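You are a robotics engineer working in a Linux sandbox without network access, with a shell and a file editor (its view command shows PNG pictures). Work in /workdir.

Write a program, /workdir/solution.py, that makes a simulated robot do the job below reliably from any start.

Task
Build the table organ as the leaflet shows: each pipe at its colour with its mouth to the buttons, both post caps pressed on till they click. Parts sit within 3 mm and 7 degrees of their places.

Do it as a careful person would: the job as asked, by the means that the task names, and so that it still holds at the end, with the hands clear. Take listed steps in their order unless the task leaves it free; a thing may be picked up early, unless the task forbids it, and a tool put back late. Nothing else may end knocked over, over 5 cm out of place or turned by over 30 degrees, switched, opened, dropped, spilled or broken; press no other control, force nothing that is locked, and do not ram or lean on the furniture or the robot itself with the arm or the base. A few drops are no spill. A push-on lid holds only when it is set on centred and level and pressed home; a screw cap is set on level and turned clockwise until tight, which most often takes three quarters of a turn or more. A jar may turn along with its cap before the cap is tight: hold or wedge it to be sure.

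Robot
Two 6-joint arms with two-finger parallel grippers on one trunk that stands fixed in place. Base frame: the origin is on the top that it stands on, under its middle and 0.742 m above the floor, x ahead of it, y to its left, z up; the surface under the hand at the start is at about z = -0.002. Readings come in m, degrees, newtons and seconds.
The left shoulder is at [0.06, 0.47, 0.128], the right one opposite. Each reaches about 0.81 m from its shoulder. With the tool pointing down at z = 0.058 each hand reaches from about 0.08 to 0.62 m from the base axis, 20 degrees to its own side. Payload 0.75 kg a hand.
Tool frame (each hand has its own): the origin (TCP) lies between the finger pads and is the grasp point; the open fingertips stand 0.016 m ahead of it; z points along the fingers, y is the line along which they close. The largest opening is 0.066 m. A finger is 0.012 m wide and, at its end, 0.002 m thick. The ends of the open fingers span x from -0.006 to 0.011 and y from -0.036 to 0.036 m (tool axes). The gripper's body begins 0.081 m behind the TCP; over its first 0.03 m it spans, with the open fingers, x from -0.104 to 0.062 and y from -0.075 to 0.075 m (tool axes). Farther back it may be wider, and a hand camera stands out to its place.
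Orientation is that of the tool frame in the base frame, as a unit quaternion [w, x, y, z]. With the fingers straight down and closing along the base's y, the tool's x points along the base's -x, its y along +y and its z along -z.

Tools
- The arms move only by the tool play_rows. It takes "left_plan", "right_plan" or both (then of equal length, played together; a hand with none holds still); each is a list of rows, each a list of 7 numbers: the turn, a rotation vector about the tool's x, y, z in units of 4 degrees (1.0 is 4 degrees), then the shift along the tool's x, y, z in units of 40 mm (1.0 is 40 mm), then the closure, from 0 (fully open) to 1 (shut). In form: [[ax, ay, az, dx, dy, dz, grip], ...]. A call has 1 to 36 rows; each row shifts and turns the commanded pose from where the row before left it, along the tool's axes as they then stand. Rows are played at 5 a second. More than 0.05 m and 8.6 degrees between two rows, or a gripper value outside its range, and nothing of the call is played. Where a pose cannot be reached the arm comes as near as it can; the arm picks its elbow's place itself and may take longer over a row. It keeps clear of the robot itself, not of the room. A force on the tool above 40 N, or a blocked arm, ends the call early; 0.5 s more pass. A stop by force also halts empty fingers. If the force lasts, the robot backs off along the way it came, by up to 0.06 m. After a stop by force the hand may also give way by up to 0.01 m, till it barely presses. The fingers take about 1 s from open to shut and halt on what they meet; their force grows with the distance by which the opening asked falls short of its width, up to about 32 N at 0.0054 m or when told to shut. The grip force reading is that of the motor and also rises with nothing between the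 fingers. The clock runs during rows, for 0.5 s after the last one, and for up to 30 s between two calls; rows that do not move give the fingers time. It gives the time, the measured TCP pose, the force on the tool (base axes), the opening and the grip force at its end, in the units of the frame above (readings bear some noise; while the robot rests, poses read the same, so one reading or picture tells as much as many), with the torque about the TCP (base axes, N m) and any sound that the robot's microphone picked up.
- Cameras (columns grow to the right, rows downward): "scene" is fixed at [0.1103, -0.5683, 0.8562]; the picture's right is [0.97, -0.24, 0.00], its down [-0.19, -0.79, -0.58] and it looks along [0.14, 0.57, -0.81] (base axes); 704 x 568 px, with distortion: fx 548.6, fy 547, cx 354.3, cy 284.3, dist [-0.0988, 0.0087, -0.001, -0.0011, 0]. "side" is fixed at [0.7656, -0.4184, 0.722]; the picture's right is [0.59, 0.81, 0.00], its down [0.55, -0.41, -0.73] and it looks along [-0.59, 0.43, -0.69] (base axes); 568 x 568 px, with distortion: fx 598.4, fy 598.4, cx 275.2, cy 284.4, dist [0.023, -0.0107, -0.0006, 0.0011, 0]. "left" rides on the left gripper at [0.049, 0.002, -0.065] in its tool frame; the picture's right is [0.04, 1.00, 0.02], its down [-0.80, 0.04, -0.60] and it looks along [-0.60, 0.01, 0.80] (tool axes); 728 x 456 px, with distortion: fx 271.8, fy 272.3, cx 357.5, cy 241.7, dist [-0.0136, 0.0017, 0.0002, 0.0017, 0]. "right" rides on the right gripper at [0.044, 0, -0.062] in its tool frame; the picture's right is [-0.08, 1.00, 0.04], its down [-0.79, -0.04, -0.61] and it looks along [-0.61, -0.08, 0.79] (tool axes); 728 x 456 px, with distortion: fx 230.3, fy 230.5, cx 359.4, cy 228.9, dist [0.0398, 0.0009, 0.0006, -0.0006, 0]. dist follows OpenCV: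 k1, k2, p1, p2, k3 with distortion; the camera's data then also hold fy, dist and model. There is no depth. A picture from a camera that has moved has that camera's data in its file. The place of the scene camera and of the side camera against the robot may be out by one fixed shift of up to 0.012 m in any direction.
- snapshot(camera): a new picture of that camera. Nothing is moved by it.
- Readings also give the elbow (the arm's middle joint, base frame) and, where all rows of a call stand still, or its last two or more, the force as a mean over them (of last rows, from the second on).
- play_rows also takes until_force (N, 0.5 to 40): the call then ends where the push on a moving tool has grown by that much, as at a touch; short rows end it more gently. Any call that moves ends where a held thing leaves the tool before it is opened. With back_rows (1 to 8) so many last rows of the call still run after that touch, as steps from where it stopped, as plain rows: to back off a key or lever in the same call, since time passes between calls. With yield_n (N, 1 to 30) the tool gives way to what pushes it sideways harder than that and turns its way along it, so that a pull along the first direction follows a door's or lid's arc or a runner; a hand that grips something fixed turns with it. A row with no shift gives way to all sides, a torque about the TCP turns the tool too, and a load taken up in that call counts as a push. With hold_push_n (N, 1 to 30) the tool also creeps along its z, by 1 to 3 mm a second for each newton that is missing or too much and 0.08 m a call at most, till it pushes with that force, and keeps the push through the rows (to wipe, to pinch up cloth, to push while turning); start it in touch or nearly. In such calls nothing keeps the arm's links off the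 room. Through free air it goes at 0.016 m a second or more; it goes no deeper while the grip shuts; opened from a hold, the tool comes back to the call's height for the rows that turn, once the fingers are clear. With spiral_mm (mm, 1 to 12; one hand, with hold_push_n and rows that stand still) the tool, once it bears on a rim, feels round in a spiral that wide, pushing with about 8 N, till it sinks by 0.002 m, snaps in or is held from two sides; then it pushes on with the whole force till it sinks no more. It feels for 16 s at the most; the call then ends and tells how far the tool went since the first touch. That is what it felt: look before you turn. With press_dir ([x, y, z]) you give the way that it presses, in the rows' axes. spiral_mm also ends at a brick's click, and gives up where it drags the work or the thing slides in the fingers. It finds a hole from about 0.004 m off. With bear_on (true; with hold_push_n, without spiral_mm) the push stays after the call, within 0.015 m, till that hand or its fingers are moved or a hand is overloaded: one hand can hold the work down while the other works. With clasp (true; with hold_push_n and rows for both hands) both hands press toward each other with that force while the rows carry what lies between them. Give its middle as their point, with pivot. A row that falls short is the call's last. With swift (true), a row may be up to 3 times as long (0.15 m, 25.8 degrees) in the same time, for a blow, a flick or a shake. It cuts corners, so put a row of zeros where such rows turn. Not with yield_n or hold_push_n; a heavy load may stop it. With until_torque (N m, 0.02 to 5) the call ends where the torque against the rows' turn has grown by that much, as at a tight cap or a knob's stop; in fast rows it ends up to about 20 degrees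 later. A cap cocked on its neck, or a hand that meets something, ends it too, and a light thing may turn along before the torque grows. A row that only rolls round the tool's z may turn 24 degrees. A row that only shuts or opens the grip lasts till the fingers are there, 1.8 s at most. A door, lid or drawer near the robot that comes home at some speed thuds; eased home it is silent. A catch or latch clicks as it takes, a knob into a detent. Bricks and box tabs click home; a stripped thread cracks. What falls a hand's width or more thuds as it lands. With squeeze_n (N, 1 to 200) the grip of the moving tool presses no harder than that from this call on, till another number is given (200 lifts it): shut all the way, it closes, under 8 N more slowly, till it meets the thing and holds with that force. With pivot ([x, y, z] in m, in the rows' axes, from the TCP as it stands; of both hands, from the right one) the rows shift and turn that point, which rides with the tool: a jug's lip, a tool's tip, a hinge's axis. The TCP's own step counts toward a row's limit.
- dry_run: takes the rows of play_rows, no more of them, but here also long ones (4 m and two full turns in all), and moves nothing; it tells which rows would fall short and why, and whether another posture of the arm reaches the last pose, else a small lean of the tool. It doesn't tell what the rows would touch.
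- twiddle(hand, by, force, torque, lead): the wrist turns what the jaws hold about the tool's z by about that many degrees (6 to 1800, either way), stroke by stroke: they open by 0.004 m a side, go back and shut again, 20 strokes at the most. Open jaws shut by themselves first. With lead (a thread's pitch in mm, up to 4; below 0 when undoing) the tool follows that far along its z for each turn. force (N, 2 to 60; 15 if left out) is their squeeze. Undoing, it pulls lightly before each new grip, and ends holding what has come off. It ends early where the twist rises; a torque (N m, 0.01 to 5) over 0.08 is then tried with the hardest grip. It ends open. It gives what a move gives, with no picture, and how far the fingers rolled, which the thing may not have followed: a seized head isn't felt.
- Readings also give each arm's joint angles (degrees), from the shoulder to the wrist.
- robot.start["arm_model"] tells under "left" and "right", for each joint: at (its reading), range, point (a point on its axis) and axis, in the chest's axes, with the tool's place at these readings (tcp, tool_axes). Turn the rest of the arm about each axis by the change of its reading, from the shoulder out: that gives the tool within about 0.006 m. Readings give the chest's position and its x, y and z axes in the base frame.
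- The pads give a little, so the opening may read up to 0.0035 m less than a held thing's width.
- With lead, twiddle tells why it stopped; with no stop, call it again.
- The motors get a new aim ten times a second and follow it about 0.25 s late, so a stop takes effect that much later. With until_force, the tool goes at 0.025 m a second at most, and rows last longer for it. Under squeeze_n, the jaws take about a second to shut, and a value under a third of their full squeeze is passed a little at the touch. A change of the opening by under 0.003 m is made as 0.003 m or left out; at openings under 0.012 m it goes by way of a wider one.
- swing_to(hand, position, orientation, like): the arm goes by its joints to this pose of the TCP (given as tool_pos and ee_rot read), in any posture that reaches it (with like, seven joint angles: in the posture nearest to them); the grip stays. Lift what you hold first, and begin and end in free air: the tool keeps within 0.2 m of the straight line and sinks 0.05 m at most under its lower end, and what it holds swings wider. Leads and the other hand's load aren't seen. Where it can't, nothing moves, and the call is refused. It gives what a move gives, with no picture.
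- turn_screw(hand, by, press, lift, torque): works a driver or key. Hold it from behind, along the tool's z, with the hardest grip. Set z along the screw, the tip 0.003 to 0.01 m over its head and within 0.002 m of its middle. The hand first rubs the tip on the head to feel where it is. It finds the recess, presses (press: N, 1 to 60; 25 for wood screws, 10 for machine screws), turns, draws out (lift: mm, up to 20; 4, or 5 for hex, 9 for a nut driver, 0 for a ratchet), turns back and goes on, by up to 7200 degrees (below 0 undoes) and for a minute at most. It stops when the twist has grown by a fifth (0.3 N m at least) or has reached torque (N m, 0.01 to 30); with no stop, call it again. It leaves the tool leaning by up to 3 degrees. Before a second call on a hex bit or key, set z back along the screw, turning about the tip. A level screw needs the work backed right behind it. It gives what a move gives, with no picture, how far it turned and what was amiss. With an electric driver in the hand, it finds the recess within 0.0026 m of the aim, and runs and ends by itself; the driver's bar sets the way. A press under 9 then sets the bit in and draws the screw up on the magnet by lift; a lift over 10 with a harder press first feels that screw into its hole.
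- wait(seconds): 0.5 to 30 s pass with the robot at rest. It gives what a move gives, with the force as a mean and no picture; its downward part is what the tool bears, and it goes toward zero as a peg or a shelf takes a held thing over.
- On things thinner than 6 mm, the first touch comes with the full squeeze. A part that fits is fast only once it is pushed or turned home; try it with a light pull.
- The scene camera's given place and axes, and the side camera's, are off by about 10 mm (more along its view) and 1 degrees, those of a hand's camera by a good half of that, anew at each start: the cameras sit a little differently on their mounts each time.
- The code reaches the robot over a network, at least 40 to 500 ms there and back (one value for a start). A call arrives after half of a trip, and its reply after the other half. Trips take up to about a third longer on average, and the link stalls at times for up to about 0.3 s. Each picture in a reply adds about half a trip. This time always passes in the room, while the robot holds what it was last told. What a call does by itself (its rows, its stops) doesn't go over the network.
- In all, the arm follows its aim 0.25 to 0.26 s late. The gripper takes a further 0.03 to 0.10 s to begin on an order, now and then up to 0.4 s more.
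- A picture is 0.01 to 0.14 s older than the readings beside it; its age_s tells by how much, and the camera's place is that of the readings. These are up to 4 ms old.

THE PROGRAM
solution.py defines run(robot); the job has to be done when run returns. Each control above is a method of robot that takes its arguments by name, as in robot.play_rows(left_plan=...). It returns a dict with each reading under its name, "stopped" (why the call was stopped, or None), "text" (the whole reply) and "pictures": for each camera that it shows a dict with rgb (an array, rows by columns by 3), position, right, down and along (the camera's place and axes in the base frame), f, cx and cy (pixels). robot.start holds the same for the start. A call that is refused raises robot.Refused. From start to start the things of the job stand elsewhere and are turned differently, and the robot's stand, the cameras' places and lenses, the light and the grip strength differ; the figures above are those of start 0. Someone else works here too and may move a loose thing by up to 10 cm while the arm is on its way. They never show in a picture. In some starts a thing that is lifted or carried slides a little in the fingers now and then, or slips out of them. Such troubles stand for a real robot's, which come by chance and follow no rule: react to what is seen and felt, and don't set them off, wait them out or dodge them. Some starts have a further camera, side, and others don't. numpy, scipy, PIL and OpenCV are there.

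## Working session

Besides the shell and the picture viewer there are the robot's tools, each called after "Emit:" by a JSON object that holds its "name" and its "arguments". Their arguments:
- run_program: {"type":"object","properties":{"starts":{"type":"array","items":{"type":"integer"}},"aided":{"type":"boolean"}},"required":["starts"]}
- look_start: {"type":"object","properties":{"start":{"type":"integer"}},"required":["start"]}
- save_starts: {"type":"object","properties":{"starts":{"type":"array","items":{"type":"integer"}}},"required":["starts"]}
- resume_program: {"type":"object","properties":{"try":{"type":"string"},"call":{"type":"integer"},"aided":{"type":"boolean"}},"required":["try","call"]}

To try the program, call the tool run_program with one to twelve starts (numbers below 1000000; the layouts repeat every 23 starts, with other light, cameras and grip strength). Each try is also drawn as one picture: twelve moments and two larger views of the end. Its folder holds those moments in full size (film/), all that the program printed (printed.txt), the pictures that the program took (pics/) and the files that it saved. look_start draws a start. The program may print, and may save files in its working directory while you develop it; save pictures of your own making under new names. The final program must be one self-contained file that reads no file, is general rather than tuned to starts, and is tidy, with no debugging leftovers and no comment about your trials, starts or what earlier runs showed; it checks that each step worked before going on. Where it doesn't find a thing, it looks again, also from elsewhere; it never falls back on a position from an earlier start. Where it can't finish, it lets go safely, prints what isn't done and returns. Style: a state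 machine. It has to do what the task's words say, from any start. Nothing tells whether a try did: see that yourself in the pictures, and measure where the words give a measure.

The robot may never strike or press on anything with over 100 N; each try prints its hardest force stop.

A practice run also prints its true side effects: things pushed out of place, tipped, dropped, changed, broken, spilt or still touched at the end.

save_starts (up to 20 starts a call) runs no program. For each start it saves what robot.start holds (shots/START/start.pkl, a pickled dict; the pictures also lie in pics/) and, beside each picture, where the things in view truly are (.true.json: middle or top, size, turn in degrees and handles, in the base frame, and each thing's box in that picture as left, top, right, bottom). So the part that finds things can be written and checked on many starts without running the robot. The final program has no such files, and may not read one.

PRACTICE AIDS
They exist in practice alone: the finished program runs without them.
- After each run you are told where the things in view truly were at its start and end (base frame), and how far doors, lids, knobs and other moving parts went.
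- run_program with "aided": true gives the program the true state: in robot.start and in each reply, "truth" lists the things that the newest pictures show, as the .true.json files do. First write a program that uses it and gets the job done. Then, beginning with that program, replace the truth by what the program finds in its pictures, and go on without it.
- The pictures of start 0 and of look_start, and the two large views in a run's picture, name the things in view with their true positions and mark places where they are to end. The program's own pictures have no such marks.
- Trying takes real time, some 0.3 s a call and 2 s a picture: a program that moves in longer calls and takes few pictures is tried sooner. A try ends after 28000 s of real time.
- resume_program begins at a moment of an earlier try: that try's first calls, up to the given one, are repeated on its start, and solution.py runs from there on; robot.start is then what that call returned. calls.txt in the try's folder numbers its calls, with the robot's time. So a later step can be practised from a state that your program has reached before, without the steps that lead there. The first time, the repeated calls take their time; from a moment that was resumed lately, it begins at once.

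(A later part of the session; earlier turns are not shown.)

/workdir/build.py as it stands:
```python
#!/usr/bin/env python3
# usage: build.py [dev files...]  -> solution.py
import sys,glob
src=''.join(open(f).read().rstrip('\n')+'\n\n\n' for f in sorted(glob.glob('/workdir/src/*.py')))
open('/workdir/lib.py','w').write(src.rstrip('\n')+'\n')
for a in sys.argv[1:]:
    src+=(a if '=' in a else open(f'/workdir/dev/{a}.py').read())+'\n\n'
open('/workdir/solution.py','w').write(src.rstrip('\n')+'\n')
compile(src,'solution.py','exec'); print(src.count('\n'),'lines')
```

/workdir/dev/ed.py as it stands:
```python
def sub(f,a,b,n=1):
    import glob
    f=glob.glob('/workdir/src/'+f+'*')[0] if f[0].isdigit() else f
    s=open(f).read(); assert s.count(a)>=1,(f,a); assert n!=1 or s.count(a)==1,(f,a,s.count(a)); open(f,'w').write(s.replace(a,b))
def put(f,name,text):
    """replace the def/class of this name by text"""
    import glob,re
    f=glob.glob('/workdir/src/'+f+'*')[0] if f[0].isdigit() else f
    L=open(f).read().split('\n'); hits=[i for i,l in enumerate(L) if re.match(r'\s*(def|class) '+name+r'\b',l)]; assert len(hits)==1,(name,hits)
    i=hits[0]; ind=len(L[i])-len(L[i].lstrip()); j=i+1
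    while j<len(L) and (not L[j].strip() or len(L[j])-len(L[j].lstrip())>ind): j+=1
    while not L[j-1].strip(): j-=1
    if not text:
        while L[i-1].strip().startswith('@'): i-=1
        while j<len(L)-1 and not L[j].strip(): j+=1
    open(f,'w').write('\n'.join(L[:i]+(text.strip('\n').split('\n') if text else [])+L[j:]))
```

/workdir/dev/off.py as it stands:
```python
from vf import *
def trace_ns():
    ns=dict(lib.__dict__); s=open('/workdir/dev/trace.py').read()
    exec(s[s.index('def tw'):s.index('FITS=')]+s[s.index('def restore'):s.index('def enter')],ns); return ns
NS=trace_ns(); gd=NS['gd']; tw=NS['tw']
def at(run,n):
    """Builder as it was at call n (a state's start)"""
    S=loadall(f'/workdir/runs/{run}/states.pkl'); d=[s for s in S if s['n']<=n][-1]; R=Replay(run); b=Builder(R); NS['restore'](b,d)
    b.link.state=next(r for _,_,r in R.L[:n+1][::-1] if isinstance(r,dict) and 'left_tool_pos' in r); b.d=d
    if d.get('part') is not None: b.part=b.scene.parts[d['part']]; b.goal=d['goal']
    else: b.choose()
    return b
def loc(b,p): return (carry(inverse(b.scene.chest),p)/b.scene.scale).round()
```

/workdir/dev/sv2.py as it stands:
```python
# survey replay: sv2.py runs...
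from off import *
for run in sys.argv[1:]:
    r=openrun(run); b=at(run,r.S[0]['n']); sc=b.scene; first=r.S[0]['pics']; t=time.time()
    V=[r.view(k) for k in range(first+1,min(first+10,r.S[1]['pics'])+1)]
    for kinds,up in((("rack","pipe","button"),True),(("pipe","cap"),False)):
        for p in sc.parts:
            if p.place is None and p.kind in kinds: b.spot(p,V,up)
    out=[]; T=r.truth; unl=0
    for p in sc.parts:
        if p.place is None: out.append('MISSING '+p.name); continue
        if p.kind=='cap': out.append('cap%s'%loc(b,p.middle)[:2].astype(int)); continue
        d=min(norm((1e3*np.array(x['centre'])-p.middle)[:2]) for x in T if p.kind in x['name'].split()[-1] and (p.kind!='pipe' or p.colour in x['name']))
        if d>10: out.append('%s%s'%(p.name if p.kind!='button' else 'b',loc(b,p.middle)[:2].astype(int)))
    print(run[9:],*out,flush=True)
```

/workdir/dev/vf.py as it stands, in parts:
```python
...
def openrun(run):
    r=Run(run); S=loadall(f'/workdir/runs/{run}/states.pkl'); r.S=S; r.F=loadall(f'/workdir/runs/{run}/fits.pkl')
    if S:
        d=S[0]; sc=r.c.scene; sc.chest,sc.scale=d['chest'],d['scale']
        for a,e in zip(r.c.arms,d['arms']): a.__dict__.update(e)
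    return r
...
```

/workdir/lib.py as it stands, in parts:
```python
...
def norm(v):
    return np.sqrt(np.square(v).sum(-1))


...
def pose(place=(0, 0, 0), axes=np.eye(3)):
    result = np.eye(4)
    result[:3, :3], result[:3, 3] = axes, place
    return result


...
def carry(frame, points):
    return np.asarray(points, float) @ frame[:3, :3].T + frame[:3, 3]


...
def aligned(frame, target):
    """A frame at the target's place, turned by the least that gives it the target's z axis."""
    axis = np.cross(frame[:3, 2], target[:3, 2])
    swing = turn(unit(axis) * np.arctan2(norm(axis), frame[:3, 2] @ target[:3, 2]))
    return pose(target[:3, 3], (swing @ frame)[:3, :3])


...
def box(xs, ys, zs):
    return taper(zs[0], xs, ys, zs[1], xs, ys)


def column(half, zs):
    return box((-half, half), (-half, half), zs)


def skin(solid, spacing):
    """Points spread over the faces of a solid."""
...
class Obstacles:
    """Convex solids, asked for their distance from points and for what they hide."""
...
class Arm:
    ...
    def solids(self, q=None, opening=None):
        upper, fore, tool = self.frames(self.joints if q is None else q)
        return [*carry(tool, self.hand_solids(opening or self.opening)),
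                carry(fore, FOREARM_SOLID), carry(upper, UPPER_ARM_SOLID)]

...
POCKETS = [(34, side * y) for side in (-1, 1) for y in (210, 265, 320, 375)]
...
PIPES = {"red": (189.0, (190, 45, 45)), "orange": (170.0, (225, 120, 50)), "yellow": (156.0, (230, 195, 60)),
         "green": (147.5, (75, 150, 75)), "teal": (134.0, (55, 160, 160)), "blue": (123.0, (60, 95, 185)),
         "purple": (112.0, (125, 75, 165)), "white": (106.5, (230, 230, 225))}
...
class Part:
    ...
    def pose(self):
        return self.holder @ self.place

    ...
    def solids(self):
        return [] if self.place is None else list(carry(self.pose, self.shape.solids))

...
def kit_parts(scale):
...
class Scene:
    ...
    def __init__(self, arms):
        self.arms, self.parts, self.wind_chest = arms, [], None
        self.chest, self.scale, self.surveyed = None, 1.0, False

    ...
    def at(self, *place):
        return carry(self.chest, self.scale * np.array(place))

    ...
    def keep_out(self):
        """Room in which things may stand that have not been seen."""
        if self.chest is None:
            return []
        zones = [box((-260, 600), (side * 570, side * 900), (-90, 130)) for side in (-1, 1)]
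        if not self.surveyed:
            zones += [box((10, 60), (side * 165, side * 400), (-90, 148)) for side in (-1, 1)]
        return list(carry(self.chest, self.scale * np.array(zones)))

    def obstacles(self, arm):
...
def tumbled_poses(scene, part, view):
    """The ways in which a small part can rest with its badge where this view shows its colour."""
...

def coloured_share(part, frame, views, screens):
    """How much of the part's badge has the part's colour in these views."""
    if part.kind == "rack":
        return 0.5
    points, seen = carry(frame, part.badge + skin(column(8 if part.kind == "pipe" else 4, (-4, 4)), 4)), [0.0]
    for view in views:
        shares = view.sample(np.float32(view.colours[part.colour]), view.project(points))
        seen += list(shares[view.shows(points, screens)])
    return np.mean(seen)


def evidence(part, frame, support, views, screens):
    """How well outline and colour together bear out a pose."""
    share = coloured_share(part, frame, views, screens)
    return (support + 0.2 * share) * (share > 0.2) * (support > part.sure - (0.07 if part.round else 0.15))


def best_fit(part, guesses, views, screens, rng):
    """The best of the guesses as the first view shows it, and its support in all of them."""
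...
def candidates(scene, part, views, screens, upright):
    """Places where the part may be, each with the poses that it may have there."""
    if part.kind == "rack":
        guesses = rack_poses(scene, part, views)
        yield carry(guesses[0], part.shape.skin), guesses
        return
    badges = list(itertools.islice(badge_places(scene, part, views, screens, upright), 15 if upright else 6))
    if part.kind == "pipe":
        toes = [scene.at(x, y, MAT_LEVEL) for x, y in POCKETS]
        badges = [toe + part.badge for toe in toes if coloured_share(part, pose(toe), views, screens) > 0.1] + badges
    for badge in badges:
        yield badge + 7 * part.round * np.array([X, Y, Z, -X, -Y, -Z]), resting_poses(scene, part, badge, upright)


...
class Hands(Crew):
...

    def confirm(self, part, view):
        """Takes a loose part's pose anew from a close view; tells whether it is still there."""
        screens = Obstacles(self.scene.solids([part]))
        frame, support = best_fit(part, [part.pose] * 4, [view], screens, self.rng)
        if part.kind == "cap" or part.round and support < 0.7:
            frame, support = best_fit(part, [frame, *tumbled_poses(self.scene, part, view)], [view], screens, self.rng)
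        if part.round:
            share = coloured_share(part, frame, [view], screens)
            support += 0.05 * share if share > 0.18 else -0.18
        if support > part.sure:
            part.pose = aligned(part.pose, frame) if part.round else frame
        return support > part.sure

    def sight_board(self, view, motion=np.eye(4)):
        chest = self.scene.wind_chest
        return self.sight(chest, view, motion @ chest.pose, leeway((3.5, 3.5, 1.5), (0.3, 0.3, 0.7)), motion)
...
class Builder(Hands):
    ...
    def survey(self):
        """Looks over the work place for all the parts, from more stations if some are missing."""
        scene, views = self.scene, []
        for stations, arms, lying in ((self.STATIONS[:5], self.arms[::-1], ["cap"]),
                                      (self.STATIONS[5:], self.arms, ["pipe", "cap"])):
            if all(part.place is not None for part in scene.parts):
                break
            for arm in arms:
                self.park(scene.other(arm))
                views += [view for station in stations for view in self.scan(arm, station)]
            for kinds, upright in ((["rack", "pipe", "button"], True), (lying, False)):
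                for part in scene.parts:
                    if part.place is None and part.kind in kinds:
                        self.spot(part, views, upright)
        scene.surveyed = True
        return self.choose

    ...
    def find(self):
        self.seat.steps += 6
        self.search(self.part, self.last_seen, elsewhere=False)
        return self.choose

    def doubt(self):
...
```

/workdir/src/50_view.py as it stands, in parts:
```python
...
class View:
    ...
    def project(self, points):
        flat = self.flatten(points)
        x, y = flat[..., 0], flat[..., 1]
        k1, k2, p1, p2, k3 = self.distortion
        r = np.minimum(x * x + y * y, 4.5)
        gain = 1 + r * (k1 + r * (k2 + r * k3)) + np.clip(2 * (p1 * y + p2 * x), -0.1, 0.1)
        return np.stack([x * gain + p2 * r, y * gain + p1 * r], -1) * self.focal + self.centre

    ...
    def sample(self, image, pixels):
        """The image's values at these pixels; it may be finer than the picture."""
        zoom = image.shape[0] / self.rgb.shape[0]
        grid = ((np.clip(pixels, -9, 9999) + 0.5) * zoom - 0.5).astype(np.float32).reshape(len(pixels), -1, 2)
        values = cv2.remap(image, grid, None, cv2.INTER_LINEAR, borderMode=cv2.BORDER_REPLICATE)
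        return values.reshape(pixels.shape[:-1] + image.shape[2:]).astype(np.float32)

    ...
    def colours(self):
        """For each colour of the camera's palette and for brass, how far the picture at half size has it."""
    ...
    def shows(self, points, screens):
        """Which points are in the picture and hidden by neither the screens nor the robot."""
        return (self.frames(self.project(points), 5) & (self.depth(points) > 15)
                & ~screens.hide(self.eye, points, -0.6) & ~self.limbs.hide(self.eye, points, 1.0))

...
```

Emit:
{"name": "run_program", "arguments": {"starts": [26,41,49,64,47,51,57,29], "aided": true}}

```text
start 26: the program ran to its end; ended at 1722 s after 905 calls; force stops 0; side effects: none; picture: runs/023_start26/film.png
truly, at the start (base frame, m): pipe rack middle [0.256, -0.052, 0.01], turned 98.0 degrees; red tipped pipe middle [0.411, 0.294, 0.088], turned 0.0 degrees; organ button middle [0.317, 0.179, 0.016], turned -28.0 degrees; orange tipped pipe middle [0.406, 0.347, 0.08], turned 96.0 degrees; organ button middle [0.377, 0.2, 0.016], turned 41.0 degrees; yellow tipped pipe middle [0.416, 0.242, 0.073], turned 96.0 degrees; organ button middle [0.275, 0.241, 0.016], turned -133.0 degrees; green tipped pipe middle [0.473, -0.315, 0.069], turned -169.0 degrees; organ button middle [0.37, 0.363, 0.016], turned -87.0 degrees; teal tipped pipe middle [0.478, -0.367, 0.062], turned -169.0 degrees; organ button middle [0.38, -0.207, 0.016], turned 111.0 degrees; blue tipped pipe middle [0.468, -0.263, 0.057], turned -78.0 degrees; organ button middle [0.398, -0.286, 0.016], turned 85.0 degrees; purple tipped pipe middle [0.462, -0.21, 0.052], turned -87.0 degrees; organ button middle [0.368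, -0.326, 0.016], turned 109.0 degrees; white tipped pipe middle [0.422, 0.19, 0.049], turned 3.0 degrees
truly, at the end (base frame, m): pipe rack middle [0.41, -0.016, 0.098], turned 97.0 degrees; red tipped pipe middle [0.398, 0.08, 0.12], turned -83.0 degrees; organ button middle [0.337, 0.017, 0.044], turned 63.0 degrees; orange tipped pipe middle [0.401, 0.053, 0.111], turned -83.0 degrees; organ button middle [0.334, 0.045, 0.044], turned 26.0 degrees; yellow tipped pipe middle [0.404, 0.025, 0.104], turned -83.0 degrees; organ button middle [0.341, -0.011, 0.044], turned 34.0 degrees; green tipped pipe middle [0.407, -0.003, 0.1], turned -83.0 degrees; organ button middle [0.331, 0.072, 0.044], turned 107.0 degrees; teal tipped pipe middle [0.411, -0.03, 0.094], turned -83.0 degrees; organ button middle [0.351, -0.093, 0.044], turned 51.0 degrees; blue tipped pipe middle [0.415, -0.058, 0.088], turned -83.0 degrees; organ button middle [0.348, -0.066, 0.044], turned -35.0 degrees; purple tipped pipe middle [0.418, -0.085, 0.083], turned -83.0 degrees; organ button middle [0.344, -0.038, 0.044], turned -11.0 degrees; white tipped pipe middle [0.422, -0.113, 0.081], turned -83.0 degrees
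Setback: the white button has shifted in the fingers
The organ is built.

start 41: the program ran to its end; ended at 1947 s after 898 calls; force stops 0; side effects: none; picture: runs/023_start41/film.png
truly, at the start (base frame, m): pipe rack middle [0.237, -0.028, 0.013], turned 92.0 degrees; red tipped pipe middle [0.43, -0.217, 0.09], turned -82.0 degrees; organ button middle [0.356, 0.173, 0.019], turned -8.0 degrees; orange tipped pipe middle [0.416, 0.174, 0.081], turned -90.0 degrees; organ button middle [0.289, 0.224, 0.019], turned -66.0 degrees; yellow tipped pipe middle [0.432, -0.269, 0.074], turned 92.0 degrees; organ button middle [0.357, 0.246, 0.019], turned 112.0 degrees; green tipped pipe middle [0.436, -0.371, 0.07], turned 92.0 degrees; organ button middle [0.336, 0.341, 0.019], turned -87.0 degrees; teal tipped pipe middle [0.412, 0.277, 0.064], turned 94.0 degrees; organ button middle [0.328, -0.221, 0.019], turned 152.0 degrees; blue tipped pipe middle [0.41, 0.328, 0.059], turned 93.0 degrees; organ button middle [0.392, -0.246, 0.019], turned 178.0 degrees; purple tipped pipe middle [0.414, 0.225, 0.054], turned 92.0 degrees; organ button middle [0.314, -0.316, 0.019], turned 32.0 degrees; white tipped pipe middle [0.434, -0.32, 0.051], turned 92.0 degrees
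truly, at the end (base frame, m): pipe rack middle [0.387, -0.028, 0.099], turned 94.0 degrees; red tipped pipe middle [0.381, 0.067, 0.12], turned -87.0 degrees; organ button middle [0.316, 0.063, 0.046], turned -82.0 degrees; orange tipped pipe middle [0.383, 0.04, 0.112], turned -87.0 degrees; organ button middle [0.321, -0.019, 0.046], turned 85.0 degrees; yellow tipped pipe middle [0.384, 0.012, 0.105], turned -86.0 degrees; organ button middle [0.319, 0.009, 0.046], turned 68.0 degrees; green tipped pipe middle [0.386, -0.014, 0.101], turned -86.0 degrees; organ button middle [0.318, 0.036, 0.046], turned 138.0 degrees; teal tipped pipe middle [0.387, -0.041, 0.095], turned -86.0 degrees; organ button middle [0.326, -0.099, 0.046], turned 31.0 degrees; blue tipped pipe middle [0.389, -0.068, 0.09], turned -86.0 degrees; organ button middle [0.327, -0.126, 0.046], turned -107.0 degrees; purple tipped pipe middle [0.391, -0.096, 0.084], turned -85.0 degrees; organ button middle [0.323, -0.045, 0.046], turned 136.0 degrees; white tipped pipe middle [0.393, -0.122, 0.082], turned -86.0 degrees
Setback: the brass cap was not seen in its place
The organ is built.

start 49: the program ran to its end; ended at 1807 s after 830 calls; force stops 0; side effects: none; picture: runs/023_start49/film.png
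truly, at the start (base frame, m): pipe rack middle [0.256, -0.052, 0.01], turned 98.0 degrees; red tipped pipe middle [0.411, 0.294, 0.088], turned 0.0 degrees; organ button middle [0.317, 0.179, 0.016], turned -28.0 degrees; orange tipped pipe middle [0.406, 0.347, 0.08], turned 96.0 degrees; organ button middle [0.377, 0.2, 0.016], turned 41.0 degrees; yellow tipped pipe middle [0.416, 0.242, 0.073], turned 96.0 degrees; organ button middle [0.275, 0.241, 0.016], turned -133.0 degrees; green tipped pipe middle [0.473, -0.315, 0.069], turned -169.0 degrees; organ button middle [0.37, 0.363, 0.016], turned -87.0 degrees; teal tipped pipe middle [0.478, -0.367, 0.062], turned -169.0 degrees; organ button middle [0.38, -0.207, 0.016], turned 111.0 degrees; blue tipped pipe middle [0.468, -0.262, 0.057], turned -78.0 degrees; organ button middle [0.398, -0.286, 0.016], turned 85.0 degrees; purple tipped pipe middle [0.462, -0.21, 0.052], turned -87.0 degrees; organ button middle [0.368, -0.325, 0.016], turned 109.0 degrees; white tipped pipe middle [0.422, 0.19, 0.049], turned 3.0 degrees
truly, at the end (base frame, m): pipe rack middle [0.408, -0.012, 0.098], turned 96.0 degrees; red tipped pipe middle [0.398, 0.084, 0.12], turned -84.0 degrees; organ button middle [0.337, 0.022, 0.044], turned -57.0 degrees; orange tipped pipe middle [0.401, 0.057, 0.111], turned -84.0 degrees; organ button middle [0.334, 0.049, 0.044], turned 26.0 degrees; yellow tipped pipe middle [0.404, 0.029, 0.104], turned -84.0 degrees; organ button middle [0.34, -0.006, 0.044], turned 47.0 degrees; green tipped pipe middle [0.406, 0.002, 0.1], turned -84.0 degrees; organ button middle [0.33, 0.076, 0.044], turned 108.0 degrees; teal tipped pipe middle [0.41, -0.026, 0.094], turned -84.0 degrees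; organ button middle [0.349, -0.089, 0.044], turned -5.0 degrees; blue tipped pipe middle [0.412, -0.053, 0.088], turned -84.0 degrees; organ button middle [0.346, -0.061, 0.044], turned -35.0 degrees; purple tipped pipe middle [0.416, -0.081, 0.083], turned -84.0 degrees; organ button middle [0.343, -0.034, 0.044], turned 8.0 degrees; white tipped pipe middle [0.419, -0.109, 0.081], turned -84.0 degrees
The organ is built.

start 64: the program ran to its end; ended at 2017 s after 863 calls; force stops 0; side effects: none; picture: runs/023_start64/film.png
truly, at the start (base frame, m): pipe rack middle [0.237, -0.029, 0.013], turned 92.0 degrees; red tipped pipe middle [0.43, -0.218, 0.09], turned -82.0 degrees; organ button middle [0.356, 0.173, 0.019], turned -8.0 degrees; orange tipped pipe middle [0.416, 0.174, 0.081], turned -90.0 degrees; organ button middle [0.29, 0.224, 0.019], turned -66.0 degrees; yellow tipped pipe middle [0.432, -0.269, 0.074], turned 92.0 degrees; organ button middle [0.357, 0.246, 0.019], turned 112.0 degrees; green tipped pipe middle [0.435, -0.371, 0.07], turned 92.0 degrees; organ button middle [0.336, 0.341, 0.019], turned -87.0 degrees; teal tipped pipe middle [0.412, 0.276, 0.064], turned 94.0 degrees; organ button middle [0.327, -0.221, 0.019], turned 152.0 degrees; blue tipped pipe middle [0.411, 0.328, 0.059], turned 93.0 degrees; organ button middle [0.392, -0.246, 0.019], turned 178.0 degrees; purple tipped pipe middle [0.414, 0.225, 0.054], turned 92.0 degrees; organ button middle [0.313, -0.316, 0.019], turned 32.0 degrees; white tipped pipe middle [0.434, -0.32, 0.051], turned 92.0 degrees
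truly, at the end (base frame, m): pipe rack middle [0.388, -0.023, 0.099], turned 93.0 degrees; red tipped pipe middle [0.383, 0.071, 0.12], turned -87.0 degrees; organ button middle [0.317, 0.068, 0.046], turned -82.0 degrees; orange tipped pipe middle [0.384, 0.045, 0.112], turned -87.0 degrees; organ button middle [0.322, -0.013, 0.046], turned 85.0 degrees; yellow tipped pipe middle [0.386, 0.018, 0.105], turned -87.0 degrees; organ button middle [0.32, 0.014, 0.046], turned 68.0 degrees; green tipped pipe middle [0.387, -0.009, 0.101], turned -87.0 degrees; organ button middle [0.319, 0.041, 0.046], turned 4.0 degrees; teal tipped pipe middle [0.388, -0.036, 0.095], turned -87.0 degrees; organ button middle [0.326, -0.094, 0.046], turned -120.0 degrees; blue tipped pipe middle [0.39, -0.063, 0.09], turned -87.0 degrees; organ button middle [0.327, -0.121, 0.046], turned -108.0 degrees; purple tipped pipe middle [0.391, -0.09, 0.084], turned -87.0 degrees; organ button middle [0.323, -0.04, 0.046], turned 138.0 degrees; white tipped pipe middle [0.392, -0.117, 0.082], turned -87.0 degrees
Setback: the brass cap was not seen in its place
The organ is built.

start 47: the program ran to its end; ended at 2001 s after 906 calls; force stops 0; side effects: none; picture: runs/023_start47/film.png
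truly, at the start (base frame, m): pipe rack middle [0.236, -0.04, 0.018], turned 85.0 degrees; red tipped pipe middle [0.431, -0.404, 0.098], turned -82.0 degrees; organ button middle [0.35, 0.179, 0.024], turned -50.0 degrees; orange tipped pipe middle [0.407, 0.33, 0.089], turned 7.0 degrees; organ button middle [0.27, 0.237, 0.024], turned -169.0 degrees; yellow tipped pipe middle [0.429, -0.35, 0.082], turned 92.0 degrees; organ button middle [0.352, 0.289, 0.024], turned -105.0 degrees; green tipped pipe middle [0.426, -0.242, 0.078], turned -4.0 degrees; organ button middle [0.262, 0.378, 0.017], turned -139.0 degrees; teal tipped pipe middle [0.41, 0.222, 0.071], turned 92.0 degrees; organ button middle [0.364, -0.273, 0.024], turned -137.0 degrees; blue tipped pipe middle [0.412, 0.168, 0.066], turned -90.0 degrees; organ button middle [0.365, -0.317, 0.024], turned 141.0 degrees; purple tipped pipe middle [0.408, 0.276, 0.061], turned 92.0 degrees; organ button middle [0.345, -0.355, 0.024], turned -100.0 degrees; white tipped pipe middle [0.427, -0.296, 0.058], turned -92.0 degrees
truly, at the end (base frame, m): pipe rack middle [0.385, -0.038, 0.108], turned 92.0 degrees; red tipped pipe middle [0.382, 0.062, 0.131], turned -87.0 degrees; organ button middle [0.314, 0.031, 0.053], turned -65.0 degrees; orange tipped pipe middle [0.382, 0.034, 0.122], turned -88.0 degrees; organ button middle [0.316, -0.026, 0.053], turned 159.0 degrees; yellow tipped pipe middle [0.383, 0.005, 0.114], turned -88.0 degrees; organ button middle [0.315, 0.003, 0.053], turned 165.0 degrees; green tipped pipe middle [0.385, -0.023, 0.11], turned -88.0 degrees; organ button middle [0.313, 0.059, 0.053], turned 132.0 degrees; teal tipped pipe middle [0.386, -0.051, 0.104], turned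 -88.0 degrees; organ button middle [0.32, -0.139, 0.053], turned 133.0 degrees; blue tipped pipe middle [0.387, -0.08, 0.098], turned -87.0 degrees; organ button middle [0.318, -0.083, 0.053], turned 37.0 degrees; purple tipped pipe middle [0.388, -0.108, 0.093], turned -89.0 degrees; organ button middle [0.317, -0.055, 0.053], turned 155.0 degrees; white tipped pipe middle [0.389, -0.137, 0.09], turned -88.0 degrees
The organ is built.

start 51: the program ran to its end; ended at 1617 s after 851 calls; force stops 0; side effects: none; picture: runs/023_start51/film.png
truly, at the start (base frame, m): pipe rack middle [0.232, -0.058, 0.01], turned 104.0 degrees; red tipped pipe middle [0.447, -0.267, 0.091], turned -169.0 degrees; organ button middle [0.327, 0.175, 0.017], turned -124.0 degrees; orange tipped pipe middle [0.383, 0.195, 0.082], turned -76.0 degrees; organ button middle [0.293, 0.23, 0.017], turned 92.0 degrees; yellow tipped pipe middle [0.462, -0.374, 0.075], turned -88.0 degrees; organ button middle [0.308, 0.273, 0.017], turned 72.0 degrees; green tipped pipe middle [0.361, 0.355, 0.07], turned 14.0 degrees; organ button middle [0.309, 0.311, 0.017], turned -67.0 degrees; teal tipped pipe middle [0.369, 0.302, 0.064], turned -76.0 degrees; organ button middle [0.372, -0.202, 0.017], turned 137.0 degrees; blue tipped pipe middle [0.376, 0.249, 0.058], turned 12.0 degrees; organ button middle [0.34, -0.281, 0.017], turned 156.0 degrees; purple tipped pipe middle [0.454, -0.32, 0.053], turned 98.0 degrees; organ button middle [0.392, -0.282, 0.017], turned -101.0 degrees; white tipped pipe middle [0.44, -0.213, 0.05], turned 104.0 degrees
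truly, at the end (base frame, m): pipe rack middle [0.378, -0.015, 0.101], turned -82.0 degrees; red tipped pipe middle [0.364, 0.084, 0.123], turned -82.0 degrees; organ button middle [0.296, 0.074, 0.045], turned 161.0 degrees; orange tipped pipe middle [0.368, 0.055, 0.114], turned -82.0 degrees; organ button middle [0.308, -0.01, 0.045], turned 32.0 degrees; yellow tipped pipe middle [0.372, 0.028, 0.107], turned -82.0 degrees; organ button middle [0.304, 0.018, 0.045], turned -18.0 degrees; green tipped pipe middle [0.375, -0.001, 0.103], turned -82.0 degrees; organ button middle [0.3, 0.047, 0.045], turned -142.0 degrees; teal tipped pipe middle [0.38, -0.029, 0.096], turned -82.0 degrees; organ button middle [0.319, -0.095, 0.045], turned 64.0 degrees; blue tipped pipe middle [0.383, -0.058, 0.091], turned -82.0 degrees; organ button middle [0.311, -0.039, 0.045], turned 21.0 degrees; purple tipped pipe middle [0.387, -0.086, 0.085], turned -82.0 degrees; organ button middle [0.316, -0.066, 0.045], turned -71.0 degrees; white tipped pipe middle [0.39, -0.113, 0.083], turned -83.0 degrees
Setback: the teal pipe has shifted in the fingers
The organ is built.

start 57: the program ran to its end; ended at 2019 s after 900 calls; force stops 0; side effects: none; picture: runs/023_start57/film.png
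truly, at the start (base frame, m): pipe rack middle [0.256, -0.026, 0.01], turned -88.0 degrees; red tipped pipe middle [0.443, 0.146, 0.086], turned -8.0 degrees; organ button middle [0.319, 0.15, 0.016], turned -80.0 degrees; orange tipped pipe middle [0.421, -0.399, 0.078], turned -86.0 degrees; organ button middle [0.371, 0.204, 0.016], turned 65.0 degrees; yellow tipped pipe middle [0.425, -0.296, 0.071], turned 88.0 degrees; organ button middle [0.362, 0.263, 0.016], turned 151.0 degrees; green tipped pipe middle [0.449, 0.3, 0.067], turned 90.0 degrees; organ button middle [0.401, 0.316, 0.016], turned -97.0 degrees; teal tipped pipe middle [0.423, -0.347, 0.061], turned 89.0 degrees; organ button middle [0.355, -0.216, 0.016], turned 25.0 degrees; blue tipped pipe middle [0.447, 0.249, 0.056], turned 175.0 degrees; organ button middle [0.291, -0.287, 0.016], turned 71.0 degrees; purple tipped pipe middle [0.445, 0.198, 0.05], turned 176.0 degrees; organ button middle [0.356, -0.333, 0.016], turned 34.0 degrees; white tipped pipe middle [0.428, -0.245, 0.048], turned 4.0 degrees
truly, at the end (base frame, m): pipe rack middle [0.4, -0.05, 0.096], turned -92.0 degrees; red tipped pipe middle [0.405, 0.045, 0.117], turned -93.0 degrees; organ button middle [0.338, 0.02, 0.043], turned -110.0 degrees; orange tipped pipe middle [0.403, 0.018, 0.109], turned -92.0 degrees; organ button middle [0.337, -0.007, 0.043], turned 156.0 degrees; yellow tipped pipe middle [0.402, -0.01, 0.102], turned -92.0 degrees; organ button middle [0.335, -0.034, 0.043], turned -58.0 degrees; green tipped pipe middle [0.401, -0.036, 0.098], turned -92.0 degrees; organ button middle [0.339, 0.047, 0.043], turned 129.0 degrees; teal tipped pipe middle [0.4, -0.064, 0.092], turned -92.0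 degrees; organ button middle [0.332, -0.115, 0.043], turned -5.0 degrees; blue tipped pipe middle [0.399, -0.091, 0.086], turned -92.0 degrees; organ button middle [0.334, -0.061, 0.043], turned 145.0 degrees; purple tipped pipe middle [0.397, -0.117, 0.081], turned -92.0 degrees; organ button middle [0.333, -0.088, 0.043], turned 93.0 degrees; white tipped pipe middle [0.396, -0.144, 0.079], turned -91.0 degrees
Setback: the brass cap was not seen in its place
The organ is built.

start 29: the program ran to its end; ended at 2738 s after 1356 calls; force stops 3, the hardest at 45 N; side effects: none; picture: runs/023_start29/film.png
truly, at the start (base frame, m): pipe rack middle [0.277, 0.08, 0.017], turned 96.0 degrees; red tipped pipe middle [0.431, 0.381, 0.096], turned 95.0 degrees; organ button middle [0.406, 0.249, 0.023], turned -105.0 degrees; orange tipped pipe middle [0.441, 0.276, 0.087], turned -177.0 degrees; organ button middle [0.314, 0.305, 0.023], turned -159.0 degrees; yellow tipped pipe middle [0.489, -0.233, 0.08], turned 95.0 degrees; organ button middle [0.282, 0.327, 0.023], turned -177.0 degrees; green tipped pipe middle [0.427, 0.434, 0.076], turned 101.0 degrees; organ button middle [0.343, 0.455, 0.023], turned 149.0 degrees; teal tipped pipe middle [0.484, -0.18, 0.069], turned -177.0 degrees; organ button middle [0.416, -0.108, 0.023], turned -50.0 degrees; blue tipped pipe middle [0.436, 0.329, 0.064], turned 95.0 degrees; organ button middle [0.347, -0.209, 0.023], turned 179.0 degrees; purple tipped pipe middle [0.494, -0.286, 0.059], turned 101.0 degrees; organ button middle [0.402, -0.237, 0.023], turned 101.0 degrees; white tipped pipe middle [0.479, -0.127, 0.056], turned 95.0 degrees
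truly, at the end (base frame, m): pipe rack middle [0.428, 0.07, 0.105], turned 95.0 degrees; red tipped pipe middle [0.419, 0.167, 0.128], turned -85.0 degrees; organ button middle [0.352, 0.162, 0.051], turned -44.0 degrees; orange tipped pipe middle [0.421, 0.139, 0.119], turned -85.0 degrees; organ button middle [0.357, 0.105, 0.051], turned -39.0 degrees; yellow tipped pipe middle [0.424, 0.112, 0.112], turned -85.0 degrees; organ button middle [0.359, 0.078, 0.051], turned 123.0 degrees; green tipped pipe middle [0.427, 0.084, 0.108], turned -85.0 degrees; organ button middle [0.354, 0.134, 0.051], turned 89.0 degrees; teal tipped pipe middle [0.429, 0.056, 0.101], turned -85.0 degrees; organ button middle [0.37, -0.034, 0.051], turned -94.0 degrees; blue tipped pipe middle [0.432, 0.028, 0.096], turned -85.0 degrees; organ button middle [0.362, 0.05, 0.051], turned 104.0 degrees; purple tipped pipe middle [0.434, 0.001, 0.09], turned -85.0 degrees; organ button middle [0.364, 0.022, 0.051], turned -140.0 degrees; white tipped pipe middle [0.437, -0.027, 0.088], turned -85.0 degrees
Setback: the teal pipe was not found
Setback: the left arm was stopped: stopped in row 1 (left hand): the force on the tool passed its limit at 44 N (the readings are from after the stop); the commanded pose is now the measured one
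Setback: the left arm was stopped: stopped in row 6 (left hand): the force on the tool passed its limit at 43 N (the readings are from after the stop); the commanded pose is now the measured one
Setback: the blue pipe was not seen in its place
Setback: the fingers missed the blue pipe
Setback: the left arm was stopped: stopped in row 5 (left hand): the force on the tool passed its limit at 45 N (the readings are from after the stop); the commanded pose is now the measured one
Setback: the green pipe does not sit as it should
The organ is built.
```

```bash
cd /workdir && rm -rf tmp/src_023 && cp -r src tmp/src_023 && ./sb 023_start29 | cut -c1-130 | head -30; grep STATE runs/023_start29/log.txt | awk '{printf "%s:%s:%s:%s ", $1,$3,$5,$6}' | cut -c1-5500; echo; head -c 100 /dev/null; grep -n "spot" runs/023_start29/log.txt | head -24 | cut -c1-150
```

```text
== 023_start29 1356 2738.1 cpu 220.95 The organ is built.
667   SETBACK find the teal pipe was not found
791   SETBACK play the left arm was stopped: stopped in row 1 (left hand): the force on the tool passed its limit at 44 
810   SETBACK play the left arm was stopped: stopped in row 6 (left hand): the force on the tool passed its limit at 43 
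824   SETBACK pick the blue pipe was not seen in its place
839   SETBACK pick the fingers missed the blue pipe
1065   SETBACK play the left arm was stopped: stopped in row 5 (left hand): the force on the tool passed its limit at 45
1103   SETBACK chain no way was found to bring the white button to its seat
1273   SETBACK review the green pipe does not sit as it should
791   STOPPED play_rows stopped in row 1 (left hand): the force on the tool passed its limit at 44 N (the readings are from after 
810   STOPPED play_rows stopped in row 6 (left hand): the force on the tool passed its limit at 43 N (the readings are from after 
1065   STOPPED play_rows stopped in row 5 (left hand): the force on the tool passed its limit at 45 N (the readings are from after
3:p2:calibrate:None 84:p26:survey:None 154:p48:pick:rack 162:p49:plan:rack 163:p50:present:rack 169:p52:lower:rack 179:p56:release:rack 181:p56:inspect:rack 183:p58:pick:left 191:p59:plan:left 192:p60:present:left 200:p62:lower:left 220:p70:release:left 222:p70:inspect:left 224:p72:press_home:left 236:p73:pick:right 244:p74:plan:right 245:p75:present:right 252:p77:lower:right 262:p81:release:right 264:p81:inspect:right 266:p83:press_home:right 279:p84:pick:green 301:p89:plan:green 302:p90:hand_over:green 314:p92:plan:green 315:p93:hand_over:green 328:p95:plan:green 329:p96:present:green 336:p98:lower:green 346:p102:release:green 348:p102:inspect:green 350:p104:pick:yellow 362:p106:plan:yellow 363:p107:hand_over:yellow 376:p109:plan:yellow 377:p110:hand_over:yellow 388:p112:plan:yellow 389:p113:present:yellow 398:p115:lower:yellow 408:p119:release:yellow 410:p119:inspect:yellow 412:p121:pick:orange 421:p122:plan:orange 422:p123:present:orange 434:p126:lower:orange 444:p130:release:orange 446:p130:inspect:orange 448:p132:pick:red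 461:p134:plan:red 462:p135:present:red 471:p138:lower:red 481:p142:release:red 483:p142:inspect:red 485:p144:find:teal 667:p201:recover:teal 671:p202:find:teal 732:p221:pick:teal 749:p225:plan:teal 750:p226:present:teal 759:p229:lower:teal 776:p235:release:teal 778:p235:inspect:teal 780:p237:pick:blue 791:p239:recover:blue 804:p241:pick:blue 810:p242:recover:blue 820:p244:pick:blue 824:p245:recover:blue 832:p247:pick:blue 839:p248:recover:blue 849:p250:pick:blue 857:p251:plan:blue 858:p252:lay_down:blue 864:p252:pick:blue 873:p253:plan:blue 874:p254:present:blue 884:p257:lower:blue 894:p261:release:blue 896:p261:inspect:blue 898:p263:pick:purple 914:p266:plan:purple 915:p267:present:purple 924:p270:lower:purple 934:p274:release:purple 936:p274:inspect:purple 938:p276:pick:white 950:p278:plan:white 951:p279:hand_over:white 965:p281:plan:white 966:p282:hand_over:white 978:p284:plan:white 979:p285:present:white 987:p287:lower:white 997:p291:release:white 999:p291:inspect:white 1001:p293:pick:button 1009:p294:plan:button 1010:p295:present:button 1017:p297:lower:button 1027:p301:release:button 1029:p301:inspect:button 1031:p303:pick:button 1039:p304:plan:button 1040:p305:present:button 1046:p307:lower:button 1056:p311:release:button 1058:p311:inspect:button 1060:p313:pick:button 1065:p314:recover:button 1074:p316:pick:button 1082:p317:plan:button 1083:p318:present:button 1089:p320:lower:button 1099:p324:release:button 1101:p324:inspect:button 1103:p326:pick:button 1111:p327:plan:button 1112:p328:present:button 1118:p330:lower:button 1128:p334:release:button 1130:p334:inspect:button 1132:p336:pick:button 1140:p337:plan:button 1141:p338:present:button 1150:p340:lower:button 1160:p344:release:button 1162:p344:inspect:button 1164:p346:pick:button 1172:p347:plan:button 1173:p348:present:button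 1179:p350:lower:button 1189:p354:release:button 1191:p354:inspect:button 1193:p356:pick:button 1201:p357:plan:button 1202:p358:present:button 1208:p360:lower:button 1218:p364:release:button 1220:p364:inspect:button 1222:p366:pick:button 1230:p367:plan:button 1231:p368:present:button 1239:p370:lower:button 1249:p374:release:button 1251:p374:inspect:button 1253:p376:review:button 1273:p380:recover:green 1286:p383:find:green 1301:p388:pick:green 1312:p390:plan:green 1313:p391:present:green 1323:p394:lower:green 1333:p398:release:green 1335:p398:inspect:green 1337:p400:review:green 1354:p404:finish:green 

44: 116  224.7 p36  spot dark rack True [-156.   24.  -37.] [0.   0.01 1.  ] 
50: 116  224.7 p36  spot red pipe True [ 36. 319. -48.] [0.01 0.   1.  ] [ 0.    0.   -0.86 -0.46]
55: 116  224.7 p36  spot orange pipe True [ 34. 209. -47.] [ 0.02 -0.02  1.  ] [ 0.41 -0.85 -0.25  0.  ]
60: 116  224.7 p36  spot yellow pipe True [  37. -318.  -47.] [0.01 0.01 1.  ] [ 0.   -0.19 -0.72 -0.14]
65: 116  224.7 p36  spot green pipe True [  34. -263.  -59.] [ 0.01 -0.01  1.  ] [0. 0. 0. 0.]
66: 116  224.7 p36  spot teal pipe True NO
72: 116  224.7 p36  spot blue pipe True [ 38. 266. -48.] [-0.02 -0.    1.  ] [ 0.   -0.28 -0.84 -0.4 ]
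76: 116  224.7 p36  spot purple pipe True [  31. -377.  -44.] [0.03 0.02 1.  ] [ 0.    0.   -0.27 -0.42]
81: 116  224.7 p36  spot white pipe True [  36. -210.  -45.] [-0.01  0.01  1.  ] [ 0.    0.   -0.68 -0.44]
82: 116  224.7 p36  spot white button True [-108. -282.  -45.] [-0.07  0.07  1.  ] 
83: 116  224.7 p36  spot white button True [ -28. -183.  -44.] [-0.03  0.02  1.  ] 
84: 116  224.7 p36  spot white button True [-49. 404. -47.] [-0.02  0.    1.  ] 
85: 116  224.7 p36  spot white button True [ -55. -313.  -41.] [-0.05 -0.07  1.  ] 
86: 116  224.7 p36  spot white button True [-123.  276.  -50.] [-0.02  0.03  1.  ] 
87: 116  224.7 p36  spot white button True [ -6. 189. -44.] [ 0.05 -0.13  0.99] 
88: 116  224.7 p36  spot white button True [-91. 251. -52.] [-0.02 -0.    1.  ] 
89: 116  224.7 p36  spot white button True [ -73. -377.  -42.] [-0.08  0.03  1.  ] 
90: 116  224.7 p36  spot brass cap False [-262. -271.  -40.] [ 0.88 -0.48  0.04] 
91: 116  224.7 p36  spot brass cap False [-210.  253.  -37.] [ 0.97 -0.24  0.02] 
105: 154  292.1 p48  spot teal pipe True NO
106: 154  292.1 p48  spot teal pipe False NO
586: 491  968.8 p146 spot teal pipe True NO
587: 491  968.8 p146 spot teal pipe False NO
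589: 494  972.0 p147 spot teal pipe True NO
```

View /workdir/runs/023_start29/film.png

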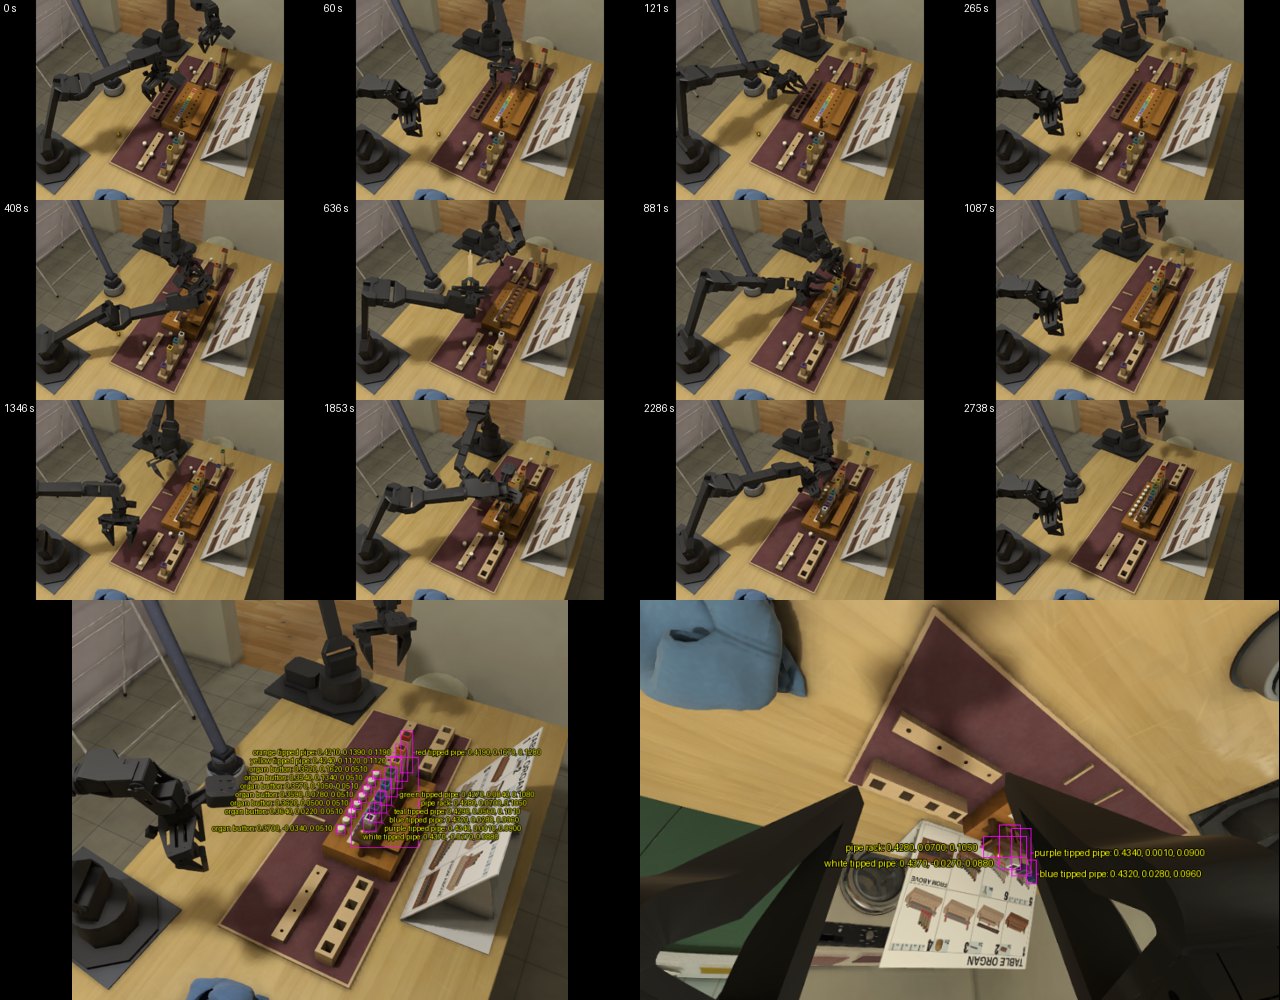

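```bash
cd /workdir && cat > tmp/e.py <<'E'
from ed import *
put('65','coloured_share','''
def coloured_share(part, frame, views, screens, colour=None):
    """How much of the part's badge has its colour, or a given one, in these views."""
    if part.kind == "rack":
        return 0.5
    points, seen = carry(frame, part.badge + skin(column(8 if part.kind == "pipe" else 4, (-4, 4)), 4)), [0.0] * 2
    for view in views:
        shares = view.sample(np.float32(view.colours[colour or part.colour]), view.project(points))
        seen += list(shares[view.shows(points, screens)])
    return np.mean(seen)


def colour_lead(part, frame, views, screens):
    """By how much a pipe's own colour outweighs that of any other pipe on its tip."""
    rivals = set(PIPES) - {part.colour, "white"} if part.kind == "pipe" else ()
    shares = [coloured_share(part, frame, views, screens, colour) for colour in (part.colour, *rivals)]
    return shares[0] - max(shares[1:], default=0)
''')
sub('65','''    share = coloured_share(part, frame, views, screens)
    return (support + 0.2 * share) * (share > 0.2) *''','''    lead = colour_lead(part, frame, views, screens)
    return (support + 0.2 * lead) * (lead > 0.15) *''')
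sub('65','''        badges = [toe + part.badge for toe in toes if coloured_share(part, pose(toe), views, screens) > 0.1] + badges
''','''        leads = np.array([colour_lead(part, pose(toe), views, screens) for toe in toes])
        badges = [toes[n] + part.badge for n in np.argsort(-leads) if leads[n] > 0.05] + badges
''')
put('80','confirm','''
    def confirm(self, part, view):
        """Takes a loose part's pose anew from a close view; tells whether it is still there."""
        screens = Obstacles(self.scene.solids([part]))
        frame, support = best_fit(part, [part.pose] * 4, [view], screens, self.rng)
        if part.kind == "cap" or part.round and support < 0.7:
            frame, support = best_fit(part, [frame, *tumbled_poses(self.scene, part, view)], [view], screens, self.rng)
        lead = colour_lead(part, frame, [view], screens)
        if part.round:
            support += 0.05 * lead if lead > 0.18 else -0.18
        if support < part.sure or lead < -0.35:
            return False
        part.pose = aligned(part.pose, frame) if part.round else frame
        return True
''')
sub('30','''self.chest, self.scale, self.surveyed = None, 1.0, False''','''self.chest, self.scale, self.unknown_pockets = None, 1.0, POCKETS''')
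sub('30','''        if not self.surveyed:
            zones += [box((10, 60), (side * 165, side * 400), (-90, 148)) for side in (-1, 1)]
        return list(carry(self.chest, self.scale * np.array(zones)))
''','''        zones += [box((x - 25, x + 25), (y - 15, y + 15), (-90, 148)) for x, y in self.unknown_pockets]
        return list(carry(self.chest, self.scale * np.array(zones)))

    def tick_off_pockets(self):
        """A pocket stays unknown only as long as it may hold a pipe that has not been found."""
        found = [part.middle for part in self.parts if part.kind == "pipe" and part.place is not None]
        self.unknown_pockets = [(x, y) for x, y in self.unknown_pockets if len(found) < len(PIPES)
                                and all(norm((middle - self.at(x, y, 0))[:2]) > 25 for middle in found)]
''')
sub('90','scene.surveyed = True','scene.tick_off_pockets()')
sub('90','''elsewhere=False)
''','''elsewhere=False)
        self.scene.tick_off_pockets()
''')
E
./py tmp/e.py; grep -n "surveyed" src/* dev/*.py | cut -c1-260
```

```text
dev/trace.py:19:    return dict(n=Rec.n,pics=Rec.pics,chest=sc.chest,scale=sc.scale,surveyed=sc.surveyed,order=b.calibration.order,
dev/trace.py:23:    sc=b.scene; sc.chest,sc.scale,sc.surveyed,b.calibration.order=d['chest'],d['scale'],d['surveyed'],d['order']; b.calibration.count=lambda arm:12
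```

```bash
cd /workdir && sed -i "s/surveyed=sc.surveyed/pockets=sc.unknown_pockets/; s/sc.chest,sc.scale,sc.surveyed,b.calibration.order=d\['chest'\],d\['scale'\],d\['surveyed'\]/sc.chest,sc.scale,sc.unknown_pockets,b.calibration.order=d['chest'],d['scale'],d.get('pockets',[])/" dev/trace.py && python3 build.py rec trace "TMAX=4000" && cat > tmp/t52.py <<'E'
from vf import *
L=[]
for run in sys.argv[1:]:
    r=openrun(run); sc=r.c.scene; parts={p.name:p for p in kit_parts(sc.scale)}
    for f in r.F:
        if f[0]=='confirm' and 'pipe' in f[1] and f[4]:
            l=colour_lead(parts[f[1]],f[3],[r.view(f[2])],Obstacles(f[5])); L.append(l)
            if l<-.02: print(run,f[2],f[1],round(l,2))
print(len(L),np.percentile(L,[5,25,50]).round(2))
E
(./py tmp/t52.py 018_start{1,3,5,10,15} 019_start{0,11,2,4,6,7,8,9} 022_start{24,28,33,35,37,38,40,41,42} 023_start{26,41,49,64,47,51,57,29} > tmp/a.txt 2>&1; ./py dev/sv2.py 023_start{26,41,49,64,47,51,57,29} 018_start{1,3,5,10,15,19} >> tmp/a.txt 2>&1 ) &  ./py dev/sv2.py 019_start{0,11,2,4,6,7,8,9} 020_start{12,13,14,16,17,18} 022_start{24,28,33,35,37,38,40,42} > tmp/b.txt 2>&1; wait; cat tmp/a.txt tmp/b.txt | sed -E 's/ cap\[-[0-9]+ +-?[23][0-9][0-9]\]//g'
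```

```text
2519 lines
018_start1 121 teal pipe -0.15
022_start37 141 teal pipe -0.02
023_start26 133 teal pipe -0.15
023_start29 89 green pipe -0.64
023_start29 225 teal pipe -0.69
313 [0.14 0.63 0.7 ]
26 green pipe[  37 -319] MISSING white button
41 b[ -35 -328]
49 b[ -45 -451]
64 b[ -35 -329]
47 b[ -86 -400] MISSING white button
51 b[ -63 -441]
57 b[  80 -467]
29 b[ -74 -376]
1 b[ -88 -400]
3 b[ -44 -453]
5 MISSING brass cap b[ -63 -441] MISSING white button
10 b[ -89 -402]
15 b[ -17 -389]
19 red pipe[  37 -211] orange pipe[  35 -318] b[-107 -451]
0 b[ -76 -415]
11 orange pipe[  36 -379] blue pipe[ 33 320] MISSING white button
2 red pipe[  37 -268] blue pipe[  32 -375] purple pipe[  34 -319] b[ -15 -298] b[   2 -196] b[ -29 -242] b[ -96 -392]
4 MISSING white button
6 b[ -77 -376] MISSING white button
7 b[ -26 -347]
8 teal pipe[  26 -378] b[ -15 -332]
9 b[  -5 -419] b[ 83 451]
12 b[ -72 -409]
13 b[   7 -448]
14 b[ -68 -450]
16 blue pipe[ 32 377] b[ -22 -382]
17 b[ -42 -407]
18 MISSING brass cap b[ -32 -325]
24 b[ -87 -399] MISSING white button
28 b[ -62 -441]
33 b[ -89 -402]
35 b[ -72 -408]
37 b[ -67 -452]
38 b[ -16 -390]
40 b[ -41 -407]
42 red pipe[  38 -211] MISSING white button
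```

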